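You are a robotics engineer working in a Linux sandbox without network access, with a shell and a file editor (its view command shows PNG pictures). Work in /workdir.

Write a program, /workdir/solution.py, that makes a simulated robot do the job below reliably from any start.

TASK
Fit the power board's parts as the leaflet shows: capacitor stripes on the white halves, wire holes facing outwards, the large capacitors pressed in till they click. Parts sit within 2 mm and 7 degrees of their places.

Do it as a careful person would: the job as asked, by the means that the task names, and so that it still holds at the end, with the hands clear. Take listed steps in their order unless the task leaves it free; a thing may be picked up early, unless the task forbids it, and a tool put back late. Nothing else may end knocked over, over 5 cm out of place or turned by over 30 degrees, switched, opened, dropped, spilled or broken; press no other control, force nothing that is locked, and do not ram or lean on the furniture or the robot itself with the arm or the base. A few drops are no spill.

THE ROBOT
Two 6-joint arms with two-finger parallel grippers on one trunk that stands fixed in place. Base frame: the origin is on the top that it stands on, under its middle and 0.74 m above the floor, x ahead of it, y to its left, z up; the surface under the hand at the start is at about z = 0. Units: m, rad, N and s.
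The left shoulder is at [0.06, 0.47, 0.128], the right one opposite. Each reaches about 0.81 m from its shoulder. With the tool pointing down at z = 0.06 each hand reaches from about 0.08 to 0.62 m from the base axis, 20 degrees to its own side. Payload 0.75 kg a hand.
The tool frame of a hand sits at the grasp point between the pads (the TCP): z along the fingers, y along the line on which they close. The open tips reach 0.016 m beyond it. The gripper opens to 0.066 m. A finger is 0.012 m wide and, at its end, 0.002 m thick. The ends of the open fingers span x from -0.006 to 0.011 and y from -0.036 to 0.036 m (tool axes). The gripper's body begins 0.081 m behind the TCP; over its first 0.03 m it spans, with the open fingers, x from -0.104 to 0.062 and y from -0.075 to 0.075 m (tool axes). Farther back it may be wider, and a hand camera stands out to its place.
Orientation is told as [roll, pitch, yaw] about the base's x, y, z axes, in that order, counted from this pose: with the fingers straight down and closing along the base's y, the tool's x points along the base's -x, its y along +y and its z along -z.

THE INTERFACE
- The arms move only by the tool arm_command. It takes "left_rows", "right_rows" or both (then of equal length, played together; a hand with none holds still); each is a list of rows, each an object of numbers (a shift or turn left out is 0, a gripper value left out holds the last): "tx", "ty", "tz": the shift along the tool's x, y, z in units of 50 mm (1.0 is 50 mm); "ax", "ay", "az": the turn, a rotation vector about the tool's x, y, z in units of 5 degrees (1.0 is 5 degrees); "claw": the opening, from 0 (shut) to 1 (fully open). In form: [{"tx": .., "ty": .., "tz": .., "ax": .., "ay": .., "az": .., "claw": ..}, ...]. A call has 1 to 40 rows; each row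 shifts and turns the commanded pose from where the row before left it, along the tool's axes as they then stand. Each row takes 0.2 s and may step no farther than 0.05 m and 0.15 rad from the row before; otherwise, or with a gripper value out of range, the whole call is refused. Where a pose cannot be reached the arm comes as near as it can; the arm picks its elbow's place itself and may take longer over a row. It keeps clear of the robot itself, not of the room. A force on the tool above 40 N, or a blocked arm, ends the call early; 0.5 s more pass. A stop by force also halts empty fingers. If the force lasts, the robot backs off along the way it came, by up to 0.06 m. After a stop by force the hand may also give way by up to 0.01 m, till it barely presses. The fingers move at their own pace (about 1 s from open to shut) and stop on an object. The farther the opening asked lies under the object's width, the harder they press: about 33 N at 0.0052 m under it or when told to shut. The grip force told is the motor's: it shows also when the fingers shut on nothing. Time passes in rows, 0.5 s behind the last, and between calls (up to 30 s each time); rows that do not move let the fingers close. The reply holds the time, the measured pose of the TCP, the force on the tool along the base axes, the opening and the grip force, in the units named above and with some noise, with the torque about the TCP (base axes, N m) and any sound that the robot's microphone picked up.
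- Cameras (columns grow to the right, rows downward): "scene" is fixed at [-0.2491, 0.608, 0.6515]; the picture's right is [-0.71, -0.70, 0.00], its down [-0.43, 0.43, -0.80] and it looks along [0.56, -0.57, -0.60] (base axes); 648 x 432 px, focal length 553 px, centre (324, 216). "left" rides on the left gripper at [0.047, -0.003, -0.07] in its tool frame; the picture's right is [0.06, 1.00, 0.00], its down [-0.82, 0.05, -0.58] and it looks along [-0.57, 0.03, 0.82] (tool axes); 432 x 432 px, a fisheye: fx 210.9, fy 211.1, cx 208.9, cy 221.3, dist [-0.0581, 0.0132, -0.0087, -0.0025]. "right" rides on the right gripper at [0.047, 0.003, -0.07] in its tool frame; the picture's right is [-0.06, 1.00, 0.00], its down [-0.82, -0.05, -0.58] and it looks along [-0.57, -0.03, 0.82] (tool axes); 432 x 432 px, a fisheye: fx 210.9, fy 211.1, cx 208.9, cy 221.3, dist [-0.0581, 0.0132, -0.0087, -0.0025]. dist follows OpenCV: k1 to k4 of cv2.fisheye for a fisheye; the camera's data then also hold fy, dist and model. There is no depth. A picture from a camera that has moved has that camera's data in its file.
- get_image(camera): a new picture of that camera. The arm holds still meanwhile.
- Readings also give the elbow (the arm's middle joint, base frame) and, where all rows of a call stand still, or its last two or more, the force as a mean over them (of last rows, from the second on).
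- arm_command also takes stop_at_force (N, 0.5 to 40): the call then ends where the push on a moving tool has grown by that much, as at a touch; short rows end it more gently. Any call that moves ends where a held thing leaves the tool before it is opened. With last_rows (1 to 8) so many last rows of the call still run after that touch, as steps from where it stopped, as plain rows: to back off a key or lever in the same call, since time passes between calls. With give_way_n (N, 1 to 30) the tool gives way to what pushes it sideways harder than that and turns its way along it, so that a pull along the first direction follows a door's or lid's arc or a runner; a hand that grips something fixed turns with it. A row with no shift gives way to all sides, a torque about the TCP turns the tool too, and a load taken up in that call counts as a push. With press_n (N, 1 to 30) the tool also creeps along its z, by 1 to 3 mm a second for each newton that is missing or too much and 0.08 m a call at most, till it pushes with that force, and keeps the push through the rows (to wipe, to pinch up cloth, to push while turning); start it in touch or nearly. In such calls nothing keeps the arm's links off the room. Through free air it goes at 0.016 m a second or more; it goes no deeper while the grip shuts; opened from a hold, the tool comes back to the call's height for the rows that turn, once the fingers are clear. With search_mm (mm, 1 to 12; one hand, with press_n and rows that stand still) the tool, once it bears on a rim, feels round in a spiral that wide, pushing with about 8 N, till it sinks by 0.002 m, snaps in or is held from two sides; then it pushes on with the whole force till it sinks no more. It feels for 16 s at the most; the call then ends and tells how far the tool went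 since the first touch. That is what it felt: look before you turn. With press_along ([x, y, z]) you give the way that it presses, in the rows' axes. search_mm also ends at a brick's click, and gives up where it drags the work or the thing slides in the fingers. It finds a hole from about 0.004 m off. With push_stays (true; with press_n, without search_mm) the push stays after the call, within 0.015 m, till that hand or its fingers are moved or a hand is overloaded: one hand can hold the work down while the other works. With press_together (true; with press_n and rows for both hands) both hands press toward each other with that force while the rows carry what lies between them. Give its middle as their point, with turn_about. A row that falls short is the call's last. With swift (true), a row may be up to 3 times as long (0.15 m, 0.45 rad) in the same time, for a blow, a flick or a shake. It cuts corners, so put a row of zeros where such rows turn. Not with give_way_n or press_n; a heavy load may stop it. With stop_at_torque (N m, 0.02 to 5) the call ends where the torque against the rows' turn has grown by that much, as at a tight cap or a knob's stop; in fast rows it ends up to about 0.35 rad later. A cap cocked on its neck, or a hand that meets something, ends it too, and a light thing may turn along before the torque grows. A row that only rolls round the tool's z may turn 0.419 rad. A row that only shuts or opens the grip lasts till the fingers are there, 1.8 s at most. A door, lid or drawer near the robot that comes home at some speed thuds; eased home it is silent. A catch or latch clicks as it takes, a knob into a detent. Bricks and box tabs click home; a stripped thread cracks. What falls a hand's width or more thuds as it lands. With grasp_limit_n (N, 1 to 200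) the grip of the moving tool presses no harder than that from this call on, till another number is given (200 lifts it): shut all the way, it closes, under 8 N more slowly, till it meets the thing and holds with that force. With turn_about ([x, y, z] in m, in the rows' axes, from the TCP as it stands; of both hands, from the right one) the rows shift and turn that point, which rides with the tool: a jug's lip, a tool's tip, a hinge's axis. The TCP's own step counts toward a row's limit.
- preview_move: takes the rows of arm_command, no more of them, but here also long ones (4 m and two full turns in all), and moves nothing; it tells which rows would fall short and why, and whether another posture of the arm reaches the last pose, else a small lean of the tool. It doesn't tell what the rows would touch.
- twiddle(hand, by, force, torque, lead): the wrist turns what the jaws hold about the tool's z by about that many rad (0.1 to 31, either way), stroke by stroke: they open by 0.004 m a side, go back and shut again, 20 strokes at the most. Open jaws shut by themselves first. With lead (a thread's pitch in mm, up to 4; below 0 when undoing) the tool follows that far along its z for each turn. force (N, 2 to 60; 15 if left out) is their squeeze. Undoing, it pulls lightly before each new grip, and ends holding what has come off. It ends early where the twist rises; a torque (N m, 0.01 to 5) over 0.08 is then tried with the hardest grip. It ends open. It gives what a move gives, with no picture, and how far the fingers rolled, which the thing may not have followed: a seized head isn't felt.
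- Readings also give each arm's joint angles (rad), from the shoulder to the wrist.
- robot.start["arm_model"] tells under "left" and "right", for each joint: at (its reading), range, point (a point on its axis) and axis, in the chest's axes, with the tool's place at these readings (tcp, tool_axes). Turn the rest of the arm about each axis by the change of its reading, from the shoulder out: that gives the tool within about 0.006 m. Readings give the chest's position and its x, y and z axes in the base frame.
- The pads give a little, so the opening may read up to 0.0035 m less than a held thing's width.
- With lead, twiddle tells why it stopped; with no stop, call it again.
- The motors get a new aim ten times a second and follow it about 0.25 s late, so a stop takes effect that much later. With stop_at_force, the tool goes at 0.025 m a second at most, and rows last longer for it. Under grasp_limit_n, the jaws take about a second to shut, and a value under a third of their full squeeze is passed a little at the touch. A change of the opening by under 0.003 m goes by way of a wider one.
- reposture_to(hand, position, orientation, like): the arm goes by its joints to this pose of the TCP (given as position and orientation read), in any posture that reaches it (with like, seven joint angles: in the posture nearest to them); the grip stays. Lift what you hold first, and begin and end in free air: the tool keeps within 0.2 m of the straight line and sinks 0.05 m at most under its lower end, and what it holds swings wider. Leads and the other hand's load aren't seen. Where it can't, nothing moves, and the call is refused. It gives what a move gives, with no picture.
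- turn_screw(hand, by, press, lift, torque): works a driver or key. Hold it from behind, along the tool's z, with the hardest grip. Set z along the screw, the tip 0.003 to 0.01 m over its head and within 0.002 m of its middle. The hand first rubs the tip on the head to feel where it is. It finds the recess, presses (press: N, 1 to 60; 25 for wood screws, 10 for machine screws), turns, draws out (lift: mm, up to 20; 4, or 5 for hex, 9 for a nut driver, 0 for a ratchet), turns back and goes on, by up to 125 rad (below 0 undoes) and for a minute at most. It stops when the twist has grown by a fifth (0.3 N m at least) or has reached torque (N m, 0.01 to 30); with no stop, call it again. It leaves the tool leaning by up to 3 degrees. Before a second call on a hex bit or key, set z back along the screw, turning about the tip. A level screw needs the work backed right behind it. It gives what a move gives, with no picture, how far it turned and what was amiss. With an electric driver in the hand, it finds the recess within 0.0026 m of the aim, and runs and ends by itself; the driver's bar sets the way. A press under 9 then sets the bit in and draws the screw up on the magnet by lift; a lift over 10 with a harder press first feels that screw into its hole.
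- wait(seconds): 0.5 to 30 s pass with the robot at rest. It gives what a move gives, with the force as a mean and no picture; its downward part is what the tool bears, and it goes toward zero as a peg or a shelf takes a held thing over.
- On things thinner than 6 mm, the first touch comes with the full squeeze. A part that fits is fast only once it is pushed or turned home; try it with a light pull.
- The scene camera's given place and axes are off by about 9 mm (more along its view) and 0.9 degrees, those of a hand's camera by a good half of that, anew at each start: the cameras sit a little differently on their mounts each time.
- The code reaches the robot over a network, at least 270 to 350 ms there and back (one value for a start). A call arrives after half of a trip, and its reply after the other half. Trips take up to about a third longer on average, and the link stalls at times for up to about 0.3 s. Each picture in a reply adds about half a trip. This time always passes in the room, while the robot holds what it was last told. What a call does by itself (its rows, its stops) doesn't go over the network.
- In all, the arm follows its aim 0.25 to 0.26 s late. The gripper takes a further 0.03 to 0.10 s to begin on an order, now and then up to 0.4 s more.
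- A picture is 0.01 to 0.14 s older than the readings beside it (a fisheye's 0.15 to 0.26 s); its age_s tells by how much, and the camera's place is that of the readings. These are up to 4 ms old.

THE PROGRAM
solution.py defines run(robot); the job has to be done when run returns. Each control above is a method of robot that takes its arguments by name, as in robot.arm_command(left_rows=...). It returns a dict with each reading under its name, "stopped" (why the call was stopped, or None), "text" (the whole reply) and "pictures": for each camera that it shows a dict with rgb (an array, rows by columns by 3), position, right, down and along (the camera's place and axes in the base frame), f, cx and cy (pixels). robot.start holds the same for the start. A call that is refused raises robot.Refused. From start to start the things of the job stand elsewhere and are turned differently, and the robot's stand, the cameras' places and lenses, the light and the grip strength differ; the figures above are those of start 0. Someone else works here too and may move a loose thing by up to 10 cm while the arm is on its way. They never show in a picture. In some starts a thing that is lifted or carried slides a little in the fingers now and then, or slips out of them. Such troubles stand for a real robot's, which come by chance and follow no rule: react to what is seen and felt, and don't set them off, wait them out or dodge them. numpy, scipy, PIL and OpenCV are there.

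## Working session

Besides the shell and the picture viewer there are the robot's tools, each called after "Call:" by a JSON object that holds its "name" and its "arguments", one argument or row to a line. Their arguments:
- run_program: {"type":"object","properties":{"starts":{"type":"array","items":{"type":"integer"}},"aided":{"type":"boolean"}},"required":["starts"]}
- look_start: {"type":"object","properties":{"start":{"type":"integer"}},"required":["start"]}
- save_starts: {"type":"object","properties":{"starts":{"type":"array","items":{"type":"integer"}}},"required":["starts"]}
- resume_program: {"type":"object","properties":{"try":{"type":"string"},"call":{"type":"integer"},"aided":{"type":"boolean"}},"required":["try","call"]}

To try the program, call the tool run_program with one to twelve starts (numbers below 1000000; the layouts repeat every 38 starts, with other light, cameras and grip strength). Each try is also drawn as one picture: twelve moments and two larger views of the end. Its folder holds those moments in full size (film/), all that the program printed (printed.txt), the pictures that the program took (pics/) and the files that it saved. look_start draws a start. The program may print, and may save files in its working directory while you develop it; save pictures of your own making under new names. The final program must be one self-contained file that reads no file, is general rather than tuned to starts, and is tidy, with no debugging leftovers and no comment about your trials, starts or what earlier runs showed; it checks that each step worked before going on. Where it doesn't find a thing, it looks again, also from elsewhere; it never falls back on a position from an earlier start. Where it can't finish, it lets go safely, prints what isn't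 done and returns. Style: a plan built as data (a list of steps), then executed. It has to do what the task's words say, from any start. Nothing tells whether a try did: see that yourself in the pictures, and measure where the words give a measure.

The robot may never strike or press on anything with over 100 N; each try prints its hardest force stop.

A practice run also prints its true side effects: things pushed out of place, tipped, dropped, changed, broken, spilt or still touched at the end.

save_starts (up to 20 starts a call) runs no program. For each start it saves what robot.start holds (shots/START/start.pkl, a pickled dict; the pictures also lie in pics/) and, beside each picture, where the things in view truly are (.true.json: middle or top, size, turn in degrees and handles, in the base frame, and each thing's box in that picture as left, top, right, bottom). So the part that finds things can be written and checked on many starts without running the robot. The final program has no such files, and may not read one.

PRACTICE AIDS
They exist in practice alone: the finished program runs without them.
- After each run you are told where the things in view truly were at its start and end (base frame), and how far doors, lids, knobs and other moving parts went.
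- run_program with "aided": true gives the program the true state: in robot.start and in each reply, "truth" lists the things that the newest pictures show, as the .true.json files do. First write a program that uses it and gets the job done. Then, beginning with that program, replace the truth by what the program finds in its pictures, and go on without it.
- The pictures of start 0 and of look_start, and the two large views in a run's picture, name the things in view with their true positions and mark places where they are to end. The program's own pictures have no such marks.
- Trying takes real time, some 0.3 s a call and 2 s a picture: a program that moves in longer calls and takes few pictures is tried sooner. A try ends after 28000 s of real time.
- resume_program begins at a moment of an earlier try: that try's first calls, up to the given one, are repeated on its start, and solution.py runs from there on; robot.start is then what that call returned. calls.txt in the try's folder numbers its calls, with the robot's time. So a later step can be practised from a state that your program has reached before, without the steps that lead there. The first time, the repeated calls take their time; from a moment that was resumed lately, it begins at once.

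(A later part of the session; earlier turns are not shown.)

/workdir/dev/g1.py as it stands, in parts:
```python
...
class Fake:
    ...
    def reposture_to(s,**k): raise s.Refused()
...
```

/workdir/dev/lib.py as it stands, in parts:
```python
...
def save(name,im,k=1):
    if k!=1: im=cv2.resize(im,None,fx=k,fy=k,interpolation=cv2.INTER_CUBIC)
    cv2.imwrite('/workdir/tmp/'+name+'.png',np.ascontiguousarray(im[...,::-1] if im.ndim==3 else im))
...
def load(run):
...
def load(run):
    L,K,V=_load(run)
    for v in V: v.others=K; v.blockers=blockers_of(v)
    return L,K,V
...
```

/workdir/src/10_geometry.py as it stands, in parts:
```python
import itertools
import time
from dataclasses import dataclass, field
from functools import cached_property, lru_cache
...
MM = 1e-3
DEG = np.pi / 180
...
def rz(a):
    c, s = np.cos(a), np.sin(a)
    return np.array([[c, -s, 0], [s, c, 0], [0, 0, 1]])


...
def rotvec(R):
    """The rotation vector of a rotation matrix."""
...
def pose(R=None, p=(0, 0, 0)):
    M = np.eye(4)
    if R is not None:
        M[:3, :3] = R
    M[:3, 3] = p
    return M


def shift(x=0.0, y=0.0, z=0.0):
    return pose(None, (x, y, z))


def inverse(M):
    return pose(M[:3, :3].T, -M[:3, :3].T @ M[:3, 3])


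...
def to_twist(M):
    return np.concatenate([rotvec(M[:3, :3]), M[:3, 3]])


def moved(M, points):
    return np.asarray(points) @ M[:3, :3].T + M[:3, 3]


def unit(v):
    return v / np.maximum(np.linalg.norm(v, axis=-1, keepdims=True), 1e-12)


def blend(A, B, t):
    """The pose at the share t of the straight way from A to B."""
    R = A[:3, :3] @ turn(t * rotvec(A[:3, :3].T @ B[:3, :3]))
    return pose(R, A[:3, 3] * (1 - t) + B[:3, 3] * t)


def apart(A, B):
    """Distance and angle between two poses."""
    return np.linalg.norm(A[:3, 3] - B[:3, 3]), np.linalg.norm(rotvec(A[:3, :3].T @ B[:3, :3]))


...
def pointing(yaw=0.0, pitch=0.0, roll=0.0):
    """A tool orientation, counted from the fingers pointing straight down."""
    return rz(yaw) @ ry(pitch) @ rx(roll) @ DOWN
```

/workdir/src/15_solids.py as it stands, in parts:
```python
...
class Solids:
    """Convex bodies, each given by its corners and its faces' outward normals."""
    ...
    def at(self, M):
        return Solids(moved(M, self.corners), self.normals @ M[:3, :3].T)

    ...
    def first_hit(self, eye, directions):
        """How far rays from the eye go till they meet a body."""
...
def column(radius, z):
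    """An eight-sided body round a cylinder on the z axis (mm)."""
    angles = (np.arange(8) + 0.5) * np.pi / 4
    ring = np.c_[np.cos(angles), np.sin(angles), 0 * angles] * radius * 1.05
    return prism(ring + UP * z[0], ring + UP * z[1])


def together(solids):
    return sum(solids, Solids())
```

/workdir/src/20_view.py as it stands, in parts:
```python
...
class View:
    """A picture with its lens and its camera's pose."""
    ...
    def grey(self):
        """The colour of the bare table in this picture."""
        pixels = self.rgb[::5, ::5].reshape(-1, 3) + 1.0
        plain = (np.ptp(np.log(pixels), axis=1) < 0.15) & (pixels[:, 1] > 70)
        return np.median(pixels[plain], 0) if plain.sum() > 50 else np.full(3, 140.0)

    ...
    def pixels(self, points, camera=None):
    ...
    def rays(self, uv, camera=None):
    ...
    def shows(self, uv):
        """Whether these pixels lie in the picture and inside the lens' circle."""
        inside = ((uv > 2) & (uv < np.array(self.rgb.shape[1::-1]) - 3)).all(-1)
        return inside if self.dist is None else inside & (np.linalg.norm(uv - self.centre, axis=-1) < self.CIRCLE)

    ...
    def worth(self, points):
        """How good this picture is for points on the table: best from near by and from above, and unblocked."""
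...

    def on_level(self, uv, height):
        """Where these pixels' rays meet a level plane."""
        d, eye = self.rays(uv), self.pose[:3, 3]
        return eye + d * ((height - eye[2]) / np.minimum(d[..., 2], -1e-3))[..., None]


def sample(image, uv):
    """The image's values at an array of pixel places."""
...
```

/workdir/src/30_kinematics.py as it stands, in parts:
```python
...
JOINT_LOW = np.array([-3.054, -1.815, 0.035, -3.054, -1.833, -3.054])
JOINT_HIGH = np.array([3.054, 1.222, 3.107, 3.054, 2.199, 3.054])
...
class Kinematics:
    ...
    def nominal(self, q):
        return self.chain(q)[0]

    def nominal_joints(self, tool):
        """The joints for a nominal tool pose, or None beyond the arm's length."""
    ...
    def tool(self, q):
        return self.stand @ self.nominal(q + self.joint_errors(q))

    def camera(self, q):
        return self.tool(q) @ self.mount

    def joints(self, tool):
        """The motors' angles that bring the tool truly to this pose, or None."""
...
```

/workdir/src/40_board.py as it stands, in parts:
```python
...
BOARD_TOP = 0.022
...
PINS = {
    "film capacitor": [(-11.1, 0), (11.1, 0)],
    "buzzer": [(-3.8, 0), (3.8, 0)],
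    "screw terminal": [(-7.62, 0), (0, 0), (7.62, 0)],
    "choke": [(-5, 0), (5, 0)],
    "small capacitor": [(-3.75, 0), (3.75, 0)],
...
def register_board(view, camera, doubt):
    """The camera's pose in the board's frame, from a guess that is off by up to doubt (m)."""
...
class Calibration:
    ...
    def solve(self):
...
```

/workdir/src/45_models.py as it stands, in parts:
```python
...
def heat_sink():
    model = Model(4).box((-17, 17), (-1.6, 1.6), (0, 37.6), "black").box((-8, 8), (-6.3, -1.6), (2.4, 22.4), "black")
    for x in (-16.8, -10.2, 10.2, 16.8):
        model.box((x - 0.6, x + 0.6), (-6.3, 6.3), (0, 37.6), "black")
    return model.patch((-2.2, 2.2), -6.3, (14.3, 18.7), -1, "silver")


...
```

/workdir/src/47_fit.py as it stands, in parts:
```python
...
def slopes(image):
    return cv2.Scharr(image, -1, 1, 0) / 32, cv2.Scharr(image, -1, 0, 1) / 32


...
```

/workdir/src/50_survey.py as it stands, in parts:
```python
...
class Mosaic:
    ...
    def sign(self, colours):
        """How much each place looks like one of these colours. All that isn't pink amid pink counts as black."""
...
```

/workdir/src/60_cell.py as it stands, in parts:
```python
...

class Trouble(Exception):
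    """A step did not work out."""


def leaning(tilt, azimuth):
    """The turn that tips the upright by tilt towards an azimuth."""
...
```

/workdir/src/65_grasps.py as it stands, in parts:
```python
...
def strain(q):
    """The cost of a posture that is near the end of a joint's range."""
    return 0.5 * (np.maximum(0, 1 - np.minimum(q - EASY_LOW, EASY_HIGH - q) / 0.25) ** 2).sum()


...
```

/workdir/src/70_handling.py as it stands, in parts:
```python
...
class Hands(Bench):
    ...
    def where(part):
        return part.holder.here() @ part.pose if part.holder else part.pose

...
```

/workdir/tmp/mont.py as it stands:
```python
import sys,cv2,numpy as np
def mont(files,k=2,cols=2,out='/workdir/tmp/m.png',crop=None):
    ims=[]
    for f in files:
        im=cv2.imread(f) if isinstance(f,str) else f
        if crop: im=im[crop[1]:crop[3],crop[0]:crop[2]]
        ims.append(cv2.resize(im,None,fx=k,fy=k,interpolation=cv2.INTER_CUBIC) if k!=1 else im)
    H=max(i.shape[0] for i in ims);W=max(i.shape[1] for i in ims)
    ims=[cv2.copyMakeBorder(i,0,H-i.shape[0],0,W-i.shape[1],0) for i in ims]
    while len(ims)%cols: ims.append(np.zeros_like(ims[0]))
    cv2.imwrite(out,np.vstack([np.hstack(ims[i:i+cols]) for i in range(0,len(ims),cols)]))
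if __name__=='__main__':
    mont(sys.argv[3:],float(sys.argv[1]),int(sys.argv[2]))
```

View /workdir/tmp/m.png

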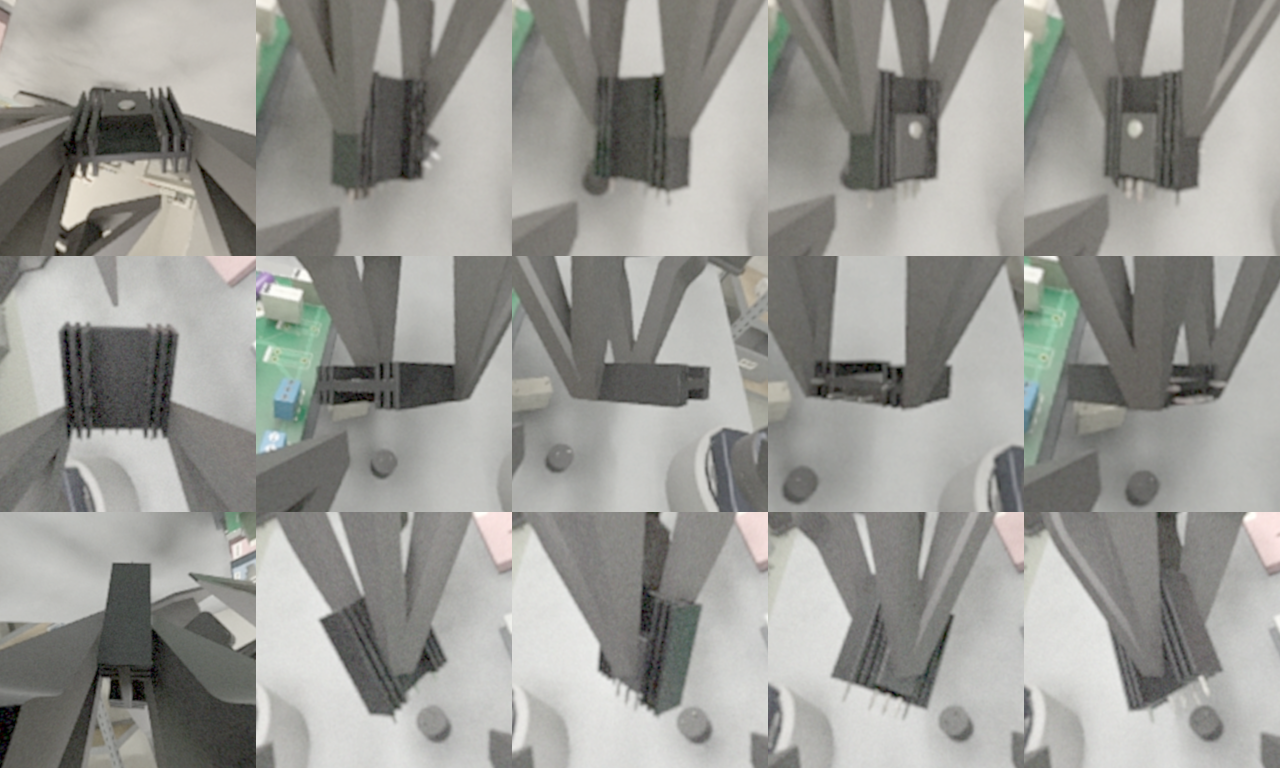

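```bash
cd /workdir; cp -r src tmp/src_v1; python - <<'EOF'
def edit(p, *pairs):
    s=open(p).read()
    for a,b in pairs:
        assert s.count(a)==1,(p,a,s.count(a)); s=s.replace(a,b)
    open(p,'w').write(s)
edit('src/45_models.py',('for x in (-16.8, -10.2, 10.2, 16.8):','for x in (-16.8, -13.5, -10.2, 10.2, 13.5, 16.8):'))
edit('src/10_geometry.py',('import time\n',''),('from dataclasses import dataclass, field','from dataclasses import dataclass'))
edit('src/20_view.py',('''    def on_level(self, uv, height):
        """Where these pixels' rays meet a level plane."""
        d, eye = self.rays(uv), self.pose[:3, 3]
        return eye + d * ((height - eye[2]) / np.minimum(d[..., 2], -1e-3))[..., None]
''','''    def flat(self, plane, reach, scale, blockers=Solids()):
        """A rectangle of a plane, redrawn at so many pixels to a millimetre: its colours, and where it is in sight."""
        xs, ys = (np.arange(-round(r * scale), round(r * scale) + 1) / scale for r in reach)
        points = moved(plane, np.stack(np.broadcast_arrays(xs, ys[:, None], 0.0), -1) * MM)
        uv, step = self.pixels(points), max(1, round(2 * scale))
        ways = points[::step, ::step] - self.pose[:3, 3]
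        depth = (self.blockers + blockers).first_hit(self.pose[:3, 3], unit(ways).reshape(-1, 3)).reshape(ways.shape[:2])
        free = cv2.erode(np.float32(depth > np.linalg.norm(ways, axis=-1) - 0.003), np.ones((3, 3)))
        free = cv2.resize(free, uv.shape[1::-1], interpolation=cv2.INTER_NEAREST) * self.shows(uv)
        return sample(self.rgb.astype(np.float32), uv) / self.grey.astype(np.float32), free


def detail(values, seen):
    """The fine pattern of a picture that is only partly in sight."""
    fine, coarse = (cv2.GaussianBlur(values * seen, (0, 0), blur) / (cv2.GaussianBlur(seen, (0, 0), blur) + 1e-4)
                    for blur in (1.2, 5))
    return (fine - coarse) * (seen > 0)


def agreement(a, b):
    """How alike two patterns are, up to 1."""
    return (a * b).sum() / np.sqrt((a * a).sum() * (b * b).sum() + 1e-12)
'''))
EOF
grep -n "on_level" -r src; cat > src/35_arm.py <<'EOF'


# ---------------------------------------------------------------- motion

FULL_OPENING = 0.066
ROW_SHIFT, ROW_TURN = 0.048, 0.145
STILL = {"tx": 0.0}


class Trouble(Exception):
    """A step did not work out."""


class Arm(Kinematics):
    """Drives one arm. The aims lead the motors by as much as friction and weight hold them back."""

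    FRICTION = np.array([0.002, 0.012, 0.008, 0.0035, 0.003, 0.003])
    SCATTER = np.array([0.0017, 0.003, 0.003, 0.0025, 0.0025, 0.0025])
    STIFFNESS = np.array([43, 265, 227, 14, 37, 14])
    SAG = np.array([0.0, 0.010, 0.0, 0.0, 0.0, 0.0])

    def __init__(self, side, robot):
        super().__init__(side, robot.start)
        self.robot, self.bias, self.clicked = robot, np.zeros(6), False
        self.read(robot.start)
        self.take_aim(self.at)

    def read(self, reply):
        roll, pitch, yaw = reply[self.side + "_orientation"]
        self.at = self.nominal_joints(pose(pointing(yaw, pitch, roll), reply[self.side + "_position"]))
        self.opening = reply[self.side + "_grip_width"]
        self.clicked |= "snap" in str(reply.get("heard"))
        self.reply = reply

    def take_aim(self, guess):
        """Sets the aim to where the arm is, so that later rows count from a known pose. Else it is guessed."""
        told = {key: self.reply[f"{self.side}_{key}"] for key in ("position", "orientation")}
        try:
            reply = self.robot.reposture_to(hand=self.side, like=self.reply[self.side + "_joint angles"], **told)
        except self.robot.Refused:
            self.aim, self.aim_guessed = guess, True
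            return
        self.aim, self.aim_guessed = self.at, False
        self.read(reply)

    def here(self):
        return self.tool(self.at)

    def look(self):
        view = View(self.robot.get_image(camera=self.side)["pictures"][self.side])
        self.at = self.nominal_joints(view.told @ inverse(self.told_mount))
        view.arm, view.joints = self, self.at
        view.pose = self.camera(self.at)
        return view

    def rows(self, aims):
        """The rows that take the aim through these joint angles."""
        rows, before = [], self.nominal(self.aim)
        for q in aims:
            goal = self.nominal(q)
            distance, angle = apart(before, goal)
            count = int(max(distance / ROW_SHIFT, angle / ROW_TURN)) + 1
            for after in [blend(before, goal, (i + 1) / count) for i in range(count)]:
                step = to_twist(inverse(before) @ after) / np.repeat([5 * DEG, 0.05], 3)
                rows.append(dict(zip(("ax", "ay", "az", "tx", "ty", "tz"), step.tolist())))
                before = after
            self.aim = q
        return rows

    def send(self, rows, **options):
        for i in range(0, len(rows), 40):
            self.read(self.robot.arm_command(**{self.side + "_rows": rows[i:i + 40]}, **options))
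            stopped = self.reply["stopped"]
            if stopped:
                self.take_aim(self.at)
                raise Trouble(f"the {self.side} arm was stopped: {stopped}")

    def lead(self, q):
        """How far the aim lies from a posture in which the arm rests without strain."""
        return self.bias - self.SAG * self.load(q)[0]

    def rise(self, q, tip=np.eye(4)):
        """How fast each joint lifts the tool, or a frame that rides on it."""
        heights = np.array([(self.tool(q + d) @ tip)[2, 3] for d in np.eye(7, 6) * 1e-5])
        return (heights[:6] - heights[6]) / 1e-5

    def follow(self, path, opening=None, rest=0, free=True, push=0.0, **options):
        """Moves the motors along a path of joint angles, through free air or pushing down with a force.

        A joint that is not to move keeps its aim.
        """
        aims, aim, before, asked = [], self.aim, self.at, np.zeros(6, bool)
        for q in path:
            moving = abs(q - before) > 0.0005
            lead = self.lead(q) + self.FRICTION * np.sign(q - before)
            if push:
                lead -= push * self.rise(q) / self.STIFFNESS
            aim, before = np.where(moving, q + lead, aim), np.where(moving, q, before)
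            aims.append(aim)
            asked |= moving
        rows = self.rows(aims) + [STILL] * rest
        if opening is not None:
            rows[0]["claw"] = min(opening / FULL_OPENING, 1.0)
        self.send(rows, **options)
        if free:
            distance, angle = apart(self.nominal(before), self.nominal(self.at))
            if distance > 0.018 or angle > 7 * DEG:
                self.take_aim(self.aim + self.at - before)
                raise Trouble(f"the {self.side} arm fell short of its aim")
            self.bias = np.clip(self.bias + 0.5 * asked * np.clip(before - self.at, -0.008, 0.008), -0.025, 0.025)

    def sink(self, tip, height):
        """Lowers a frame on the tool by the shoulder alone, which keeps it steadiest, to a height or onto a stop."""
        step = np.zeros(6)
        step[1] = (height - (self.here() @ tip)[2, 3]) / self.rise(self.at, tip)[1]
        self.follow([self.at + step], rest=1, free=False)

    def bear(self, force, tip=np.eye(4)):
        """Presses a frame on the tool straight down with a force (N), and in no other way."""
        rise = self.rise(self.at, tip)
        friction = self.FRICTION * np.sign(rise) * (abs(rise) > 0.1) * (force > 0)
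        self.send(self.rows([self.at + self.lead(self.at) - friction - force * rise / self.STIFFNESS]) + [STILL] * 2)

    def grip(self, opening):
        self.send([{"claw": min(opening / FULL_OPENING, 1.0)}])

    def correction(self, goal, tip, tolerance, loose=()):
        """The miss of a frame that rides on the tool, in tolerances, and the joint steps that mend it best.

        Every joint that moves adds scatter, so as few move as need be. Loose joints are left to a later move.
        """
        def miss(q):
            now = self.tool(q) @ tip
            return np.r_[rotvec(goal[:3, :3] @ now[:3, :3].T), goal[:3, 3] - now[:3, 3]] / tolerance

        error = miss(self.at)
        J = np.stack([(error - miss(self.at + d)) / 1e-5 for d in np.eye(6) * 1e-5], 1)
        options = []
        for chosen in itertools.product((False, True), repeat=6):
            used = np.array(chosen)
            if used[list(loose)].all():
                step = np.zeros(6)
                step[used] = np.linalg.lstsq(J[:, used], error, rcond=None)[0]
                left = np.linalg.norm(error - J @ step)
                step[list(loose)], used[list(loose)] = 0, False
                options.append((np.hypot(left, np.linalg.norm((J * self.SCATTER)[:, used])), step))
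        return options[0][0], min(options[1:], key=lambda option: option[0])[1]

    def settle(self, goal, tolerance, tip=np.eye(4), loose=(), tries=2):
        """Brings the tool, or a frame that rides on it, to a pose near by. Tells the miss in tolerances."""
        miss, step = self.correction(goal, tip, tolerance, loose)
        for _ in range(tries):
            if miss > 1:
                self.follow([self.at + step], rest=1)
                miss, step = self.correction(goal, tip, tolerance, loose)
        return miss

    def joint_line(self, start, goal, pace=0.88):
        """Joint angles from start to goal, a row apart."""
        tools = [self.nominal(start + (goal - start) * t) for t in np.linspace(0, 1, 9)]
        steps = np.array([apart(a, b) for a, b in zip(tools, tools[1:])]) / [ROW_SHIFT, ROW_TURN]
        count = int(8 * steps.max() / pace) + 1
        return [start + (goal - start) * (i + 1) / count for i in range(count)]

    def move(self, tools, step=0.012, **options):
        """Moves the tool in straight lines through these poses."""
        path = [self.at]
        for start, goal in zip([self.here()] + tools, tools):
            distance, angle = apart(start, goal)
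            count = int(max(distance / step, angle / 0.12)) + 1
            for i in range(count):
                q = self.joints(blend(start, goal, (i + 1) / count))
                if q is None or np.any(q < JOINT_LOW) or np.any(q > JOINT_HIGH) or abs(q - path[-1]).max() > 1:
                    raise Trouble(f"the {self.side} arm does not reach far enough")
                path.append(q)
        self.follow(path[1:], **options)


def within(degrees, sideways, height):
    """A tolerance for Arm.settle, from degrees and millimetres."""
    return np.array([degrees * DEG] * 3 + [sideways * MM] * 2 + [height * MM])
EOF
cat > src/41_pattern.py <<'EOF'


class BoardPattern:
    """The board's green pattern from above, by which it is found again when parts hide its holes."""

    REACH = np.array([94, 74])
    SCALES = (0.4, 1.0, 2.0)

    def __init__(self, views, board):
        self.patterns = {}
        for scale in self.SCALES:
            greens, weights = np.swapaxes([self.green(view, board, self.REACH, scale) for view in views], 0, 1)
            weights *= np.float32([view.worth(board[None, :3, 3])[0] + 5 for view in views])[:, None, None]
            seen = np.float32(weights.sum(0) > 0)
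            self.patterns[scale] = detail((greens * weights).sum(0) / (weights.sum(0) + 1e-6), seen)

    @staticmethod
    def green(view, board, reach, scale, blockers=Solids()):
        rgb, seen = view.flat(board, reach, scale, blockers)
        return (rgb[..., 1] - rgb[..., 0]) / (rgb[..., 1] + rgb[..., 0] + 0.15), seen

    def refine(self, view, board, blockers):
        """The board's pose near a guess, and how well the picture agrees with it."""
        x = np.zeros(3)
        for scale in (1.0, 1.0, 2.0, 2.0):
            green, seen = self.green(view, board @ pose(rz(x[2]), (x[0], x[1], 0)), self.REACH, scale, blockers)
            now, known = detail(green, seen), self.patterns[scale] * seen
            gx, gy = (g * seen * scale / MM for g in slopes(self.patterns[scale]))
            xs, ys = ((np.arange(n) - n // 2) / scale * MM for n in now.shape[::-1])
            J = np.stack([gx, gy, gy * xs - gx * ys[:, None]], -1).reshape(-1, 3)
            miss = (known - now * np.sqrt((known * known).sum() / ((now * now).sum() + 1e-9))).ravel()
            weighted = J.T / (1 + (miss / 0.05) ** 2) / 0.4 ** 2
            firmness = np.diag([0.001, 0.001, 0.01]) @ np.ones(3)
            x += np.linalg.solve(weighted @ J + np.diag(firmness ** -2), weighted @ miss - x / firmness ** 2)
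        return board @ pose(rz(x[2]), (x[0], x[1], 0)), agreement(now, known)

    def search(self, view, board, blockers):
        """Like refine, for a board that may have been moved a long way."""
        for scale, doubt, angles in ((0.4, 130, np.arange(-45, 46, 3)), (1.0, 5, np.arange(-3, 4))):
            options = []
            for turned in (board @ pose(rz(angle * DEG)) for angle in angles):
                now = detail(*self.green(view, turned, self.REACH + doubt, scale, blockers))
                _, score, _, place = cv2.minMaxLoc(cv2.matchTemplate(now, self.patterns[scale], cv2.TM_CCORR))
                options.append((score, turned @ shift(*(np.array(place) / scale - doubt) * MM)))
            board = max(options, key=lambda option: option[0])[1]
        return self.refine(view, board, blockers)
EOF
sed -i 's/firmness = np.diag(\[0.001, 0.001, 0.01\]) @ np.ones(3)/doubt = np.array([0.001, 0.001, 0.01])/; s/np.diag(firmness \*\* -2), weighted @ miss - x \/ firmness \*\* 2/np.diag(doubt ** -2), weighted @ miss - x \/ doubt ** 2/' src/41_pattern.py
python - <<'EOF'
p='/workdir/src/60_cell.py'; s=open(p).read()
s=s.replace('''class Trouble(Exception):
    """A step did not work out."""


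''','')
open(p,'w').write(s)
EOF
cd dev; cat > b2.py <<'EOF'
from lib import *
import time
ims=[]
for run in ('018_start25','018_start21'):
    L,K,V=load(run); B=L['extra']['board']
    t0=time.process_time(); P=BoardPattern([v for v in V[1:17]],B); print('%.1fs'%(time.process_time()-t0))
    near=[v for v in V[40:] if v.arm is not None and v.opening<0.055 and abs(moved(inverse(B),v.arm.tool(v.joints)[:3,3])[:2]/[0.1,0.065]).max()<1 and v.arm.tool(v.joints)[2,3]<0.12]
    for v in near:
        things=together(column(np.hypot(*t['size'][:2])*420,(0,t['foot_top_z'][1]*1e3)).at(shift(t['centre'][0]-0.002,t['centre'][1])) for t in v.truth if t['name'] in PINS)
        t0=time.process_time(); M,q=P.refine(v,B,things); dt=time.process_time()-t0
        cam,info,n=register_board(v,inverse(B)@v.pose,0.003); H=v.pose@inverse(cam); p=v.arm.tool(v.joints)[:3,3]*[1,1,0]+[0,0,BOARD_TOP]; l=moved(inverse(B),p)
        wrong=[P.refine(v,B@shift(*d),things) for d in ((0.0015,0),(0.005,0),(0,0.005))]
        print('%4.0f'%v.read['clock'],v.name[0],v.tag or '     ','q%.2f'%q,((moved(M,l)-p)[:2]/MM).round(1),'%.1f'%(rotvec((inverse(B)@M)[:3,:3])[2]/DEG),'holes',n,((moved(H,l)-p)/MM).round(1) if n else '',' '.join('%.2f/%.1f'%(w,apart(W,M)[0]/MM) for W,w in wrong))
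    print('%.2fs'%dt)
save('m',np.clip(128+600*P.patterns[2.0],0,255).astype(np.uint8),2)
EOF
python b2.py
```

```text
1.2s
 317 r       q0.81 [-0.2  0. ] 0.1 holes 20 [-0.1  0.1 -0.4] 0.81/0.1 0.26/4.4 -0.08/4.2
 678 r       q0.84 [-0.3 -0.2] 0.1 holes 18 [ 0.1 -0.1 -0.7] 0.84/0.1 0.25/3.8 -0.10/4.5
 776 r       q0.81 [0.  0.2] -0.0 holes 23 [0.  0.2 0. ] 0.81/0.1 0.18/4.3 0.08/3.2
 903 r       q0.66 [ 0.2 -0. ] -0.0 holes 19 [ 0.1 -0.1 -0.1] 0.66/0.2 0.22/4.2 0.02/3.4
 919 r after q0.73 [0.3 0.1] 0.0 holes 21 [0.3 0.  0.5] 0.72/0.1 0.25/4.2 0.06/2.9
1024 r       q0.65 [0.2 0.1] 0.0 holes 17 [0.1 0.  0.2] 0.64/0.2 0.21/4.5 0.02/3.6
1053 r after q0.70 [ 0.1 -0.1] 0.0 holes 18 [-0.  -0.2  0.1] 0.70/0.1 0.26/3.9 -0.02/3.5
1117 l       q0.84 [ 0.1 -0.3] 0.0 holes 23 [ 0.  -0.2 -0.1] 0.84/0.0 0.14/3.3 0.09/3.8
1203 l       q0.78 [0.1 0.1] -0.0 holes 8 [ 0.3 -0.   0.2] 0.78/0.1 0.33/4.2 0.01/3.4
1292 r       q0.75 [ 1.  -0.2] 0.2 holes 11 [ 0.9 -0.2 -0.6] 0.76/0.2 0.30/4.1 0.27/2.4
1321 r after q0.76 [ 0.7 -0.1] 0.1 holes 13 [ 0.6 -0.2 -0.3] 0.76/0.1 0.34/3.6 0.24/2.2
1376 l       q0.75 [-0.1 -0.1] -0.1 holes 9 [0.4 0.5 0.1] 0.75/0.3 0.45/3.3 -0.03/3.4
1410 l after q0.77 [ 0.2 -0.8] -0.0 holes 9 [ 0.3 -0.3 -0.2] 0.77/0.3 0.58/2.2 0.11/2.7
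1480 r       q0.79 [0.1 0.4] 0.1 holes 11 [ 0.1  0.3 -0. ] 0.78/0.1 0.11/4.3 0.06/3.3
1493 r after q0.77 [0.1 0.4] 0.0 holes 9 [ 0.2  0.3 -0.4] 0.77/0.1 0.16/4.3 0.15/2.8
1600 r       q0.69 [-0.   0.1] 0.1 holes 7 [-0.6  0.1  5.4] 0.68/0.2 0.30/4.5 -0.06/3.9
1625 r after q0.72 [0.1 0.1] 0.0 holes 8 [-0.4  0.4  3.9] 0.71/0.2 0.35/4.3 -0.04/3.4
1748 l       q0.77 [ 0.6 -0.4] -0.1 holes 0  0.77/0.3 0.42/3.8 0.06/2.6
0.11s
1.0s
 312 r       q0.86 [-0.3  0. ] 0.1 holes 23 [-0.3 -0.  -0.2] 0.86/0.0 0.31/4.3 -0.11/4.6
 521 r       q0.85 [-0.5  0.1] 0.1 holes 18 [-0.4  0.1 -0.3] 0.85/0.1 0.23/4.3 -0.08/4.9
 651 r       q0.83 [-0.6  0.1] -0.0 holes 20 [-0.4  0.1 -0.5] 0.83/0.1 0.18/4.1 -0.10/4.7
 682 r after q0.87 [-0.3  0.1] 0.0 holes 23 [-0.1  0.1 -0.2] 0.86/0.1 0.23/3.9 -0.04/4.0
 740 r       q0.79 [-0.2  0.6] 0.0 holes 22 [-0.1  0.5 -0.3] 0.78/0.1 0.24/4.9 -0.07/4.1
 772 r after q0.77 [0.1 0.6] 0.0 holes 26 [0.  0.7 0.3] 0.77/0.1 0.20/4.6 -0.02/3.5
 874 r       q0.73 [ 0.1 -0.1] 0.1 holes 19 [ 0.1 -0.  -0.1] 0.73/0.1 0.26/4.1 -0.04/3.5
 905 r after q0.71 [0.2 0.2] 0.1 holes 17 [ 0.2  0.3 -0.2] 0.71/0.1 0.25/4.3 0.00/3.5
1019 r       q-0.03 [-0.8  0.6] -0.3 holes 21 [-5.1  2.5 -0.2] -0.05/1.6 -0.03/5.3 -0.02/5.5
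1052 r after q-0.05 [-0.9  0.7] -0.4 holes 21 [-5.1  2.7  0.2] -0.09/1.8 -0.05/5.5 -0.03/5.5
1190 r       q-0.10 [-1.1  1.1] -0.3 holes 15 [-5.2  2.1  0.4] -0.13/1.9 -0.06/5.3 -0.01/5.8
1221 r after q-0.12 [-1.3  1.1] -0.5 holes 10 [-2.5  3.2 -7.4] -0.13/1.9 -0.07/5.5 -0.02/5.9
1281 r       q-0.08 [-0.2  0.6] 0.0 holes 0  -0.08/1.8 -0.04/5.4 0.02/5.1
1313 r after q-0.11 [-0.2  0.8] -0.1 holes 20 [-4.7  1.7  0.5] -0.11/1.9 -0.06/5.5 0.00/5.0
1377 l       q-0.01 [-0.6  0.4] -0.4 holes 8 [ -4.9  -6.1 -11.5] 0.00/1.5 -0.01/5.1 -0.05/5.6
1411 l after q0.02 [-0.8  0.5] -0.5 holes 13 [-6.9  3.4  0.5] -0.02/1.7 -0.01/5.3 -0.05/6.0
1727 r       q-0.04 [-0.7  0.6] -0.2 holes 18 [-6.4  3.9 -0.1] -0.11/1.9 -0.08/5.7 -0.02/5.5
1760 r after q-0.08 [-0.6  0.7] -0.1 holes 21 [-6.4  4.1  0.2] -0.13/2.0 -0.09/5.6 -0.04/5.4
0.15s
```

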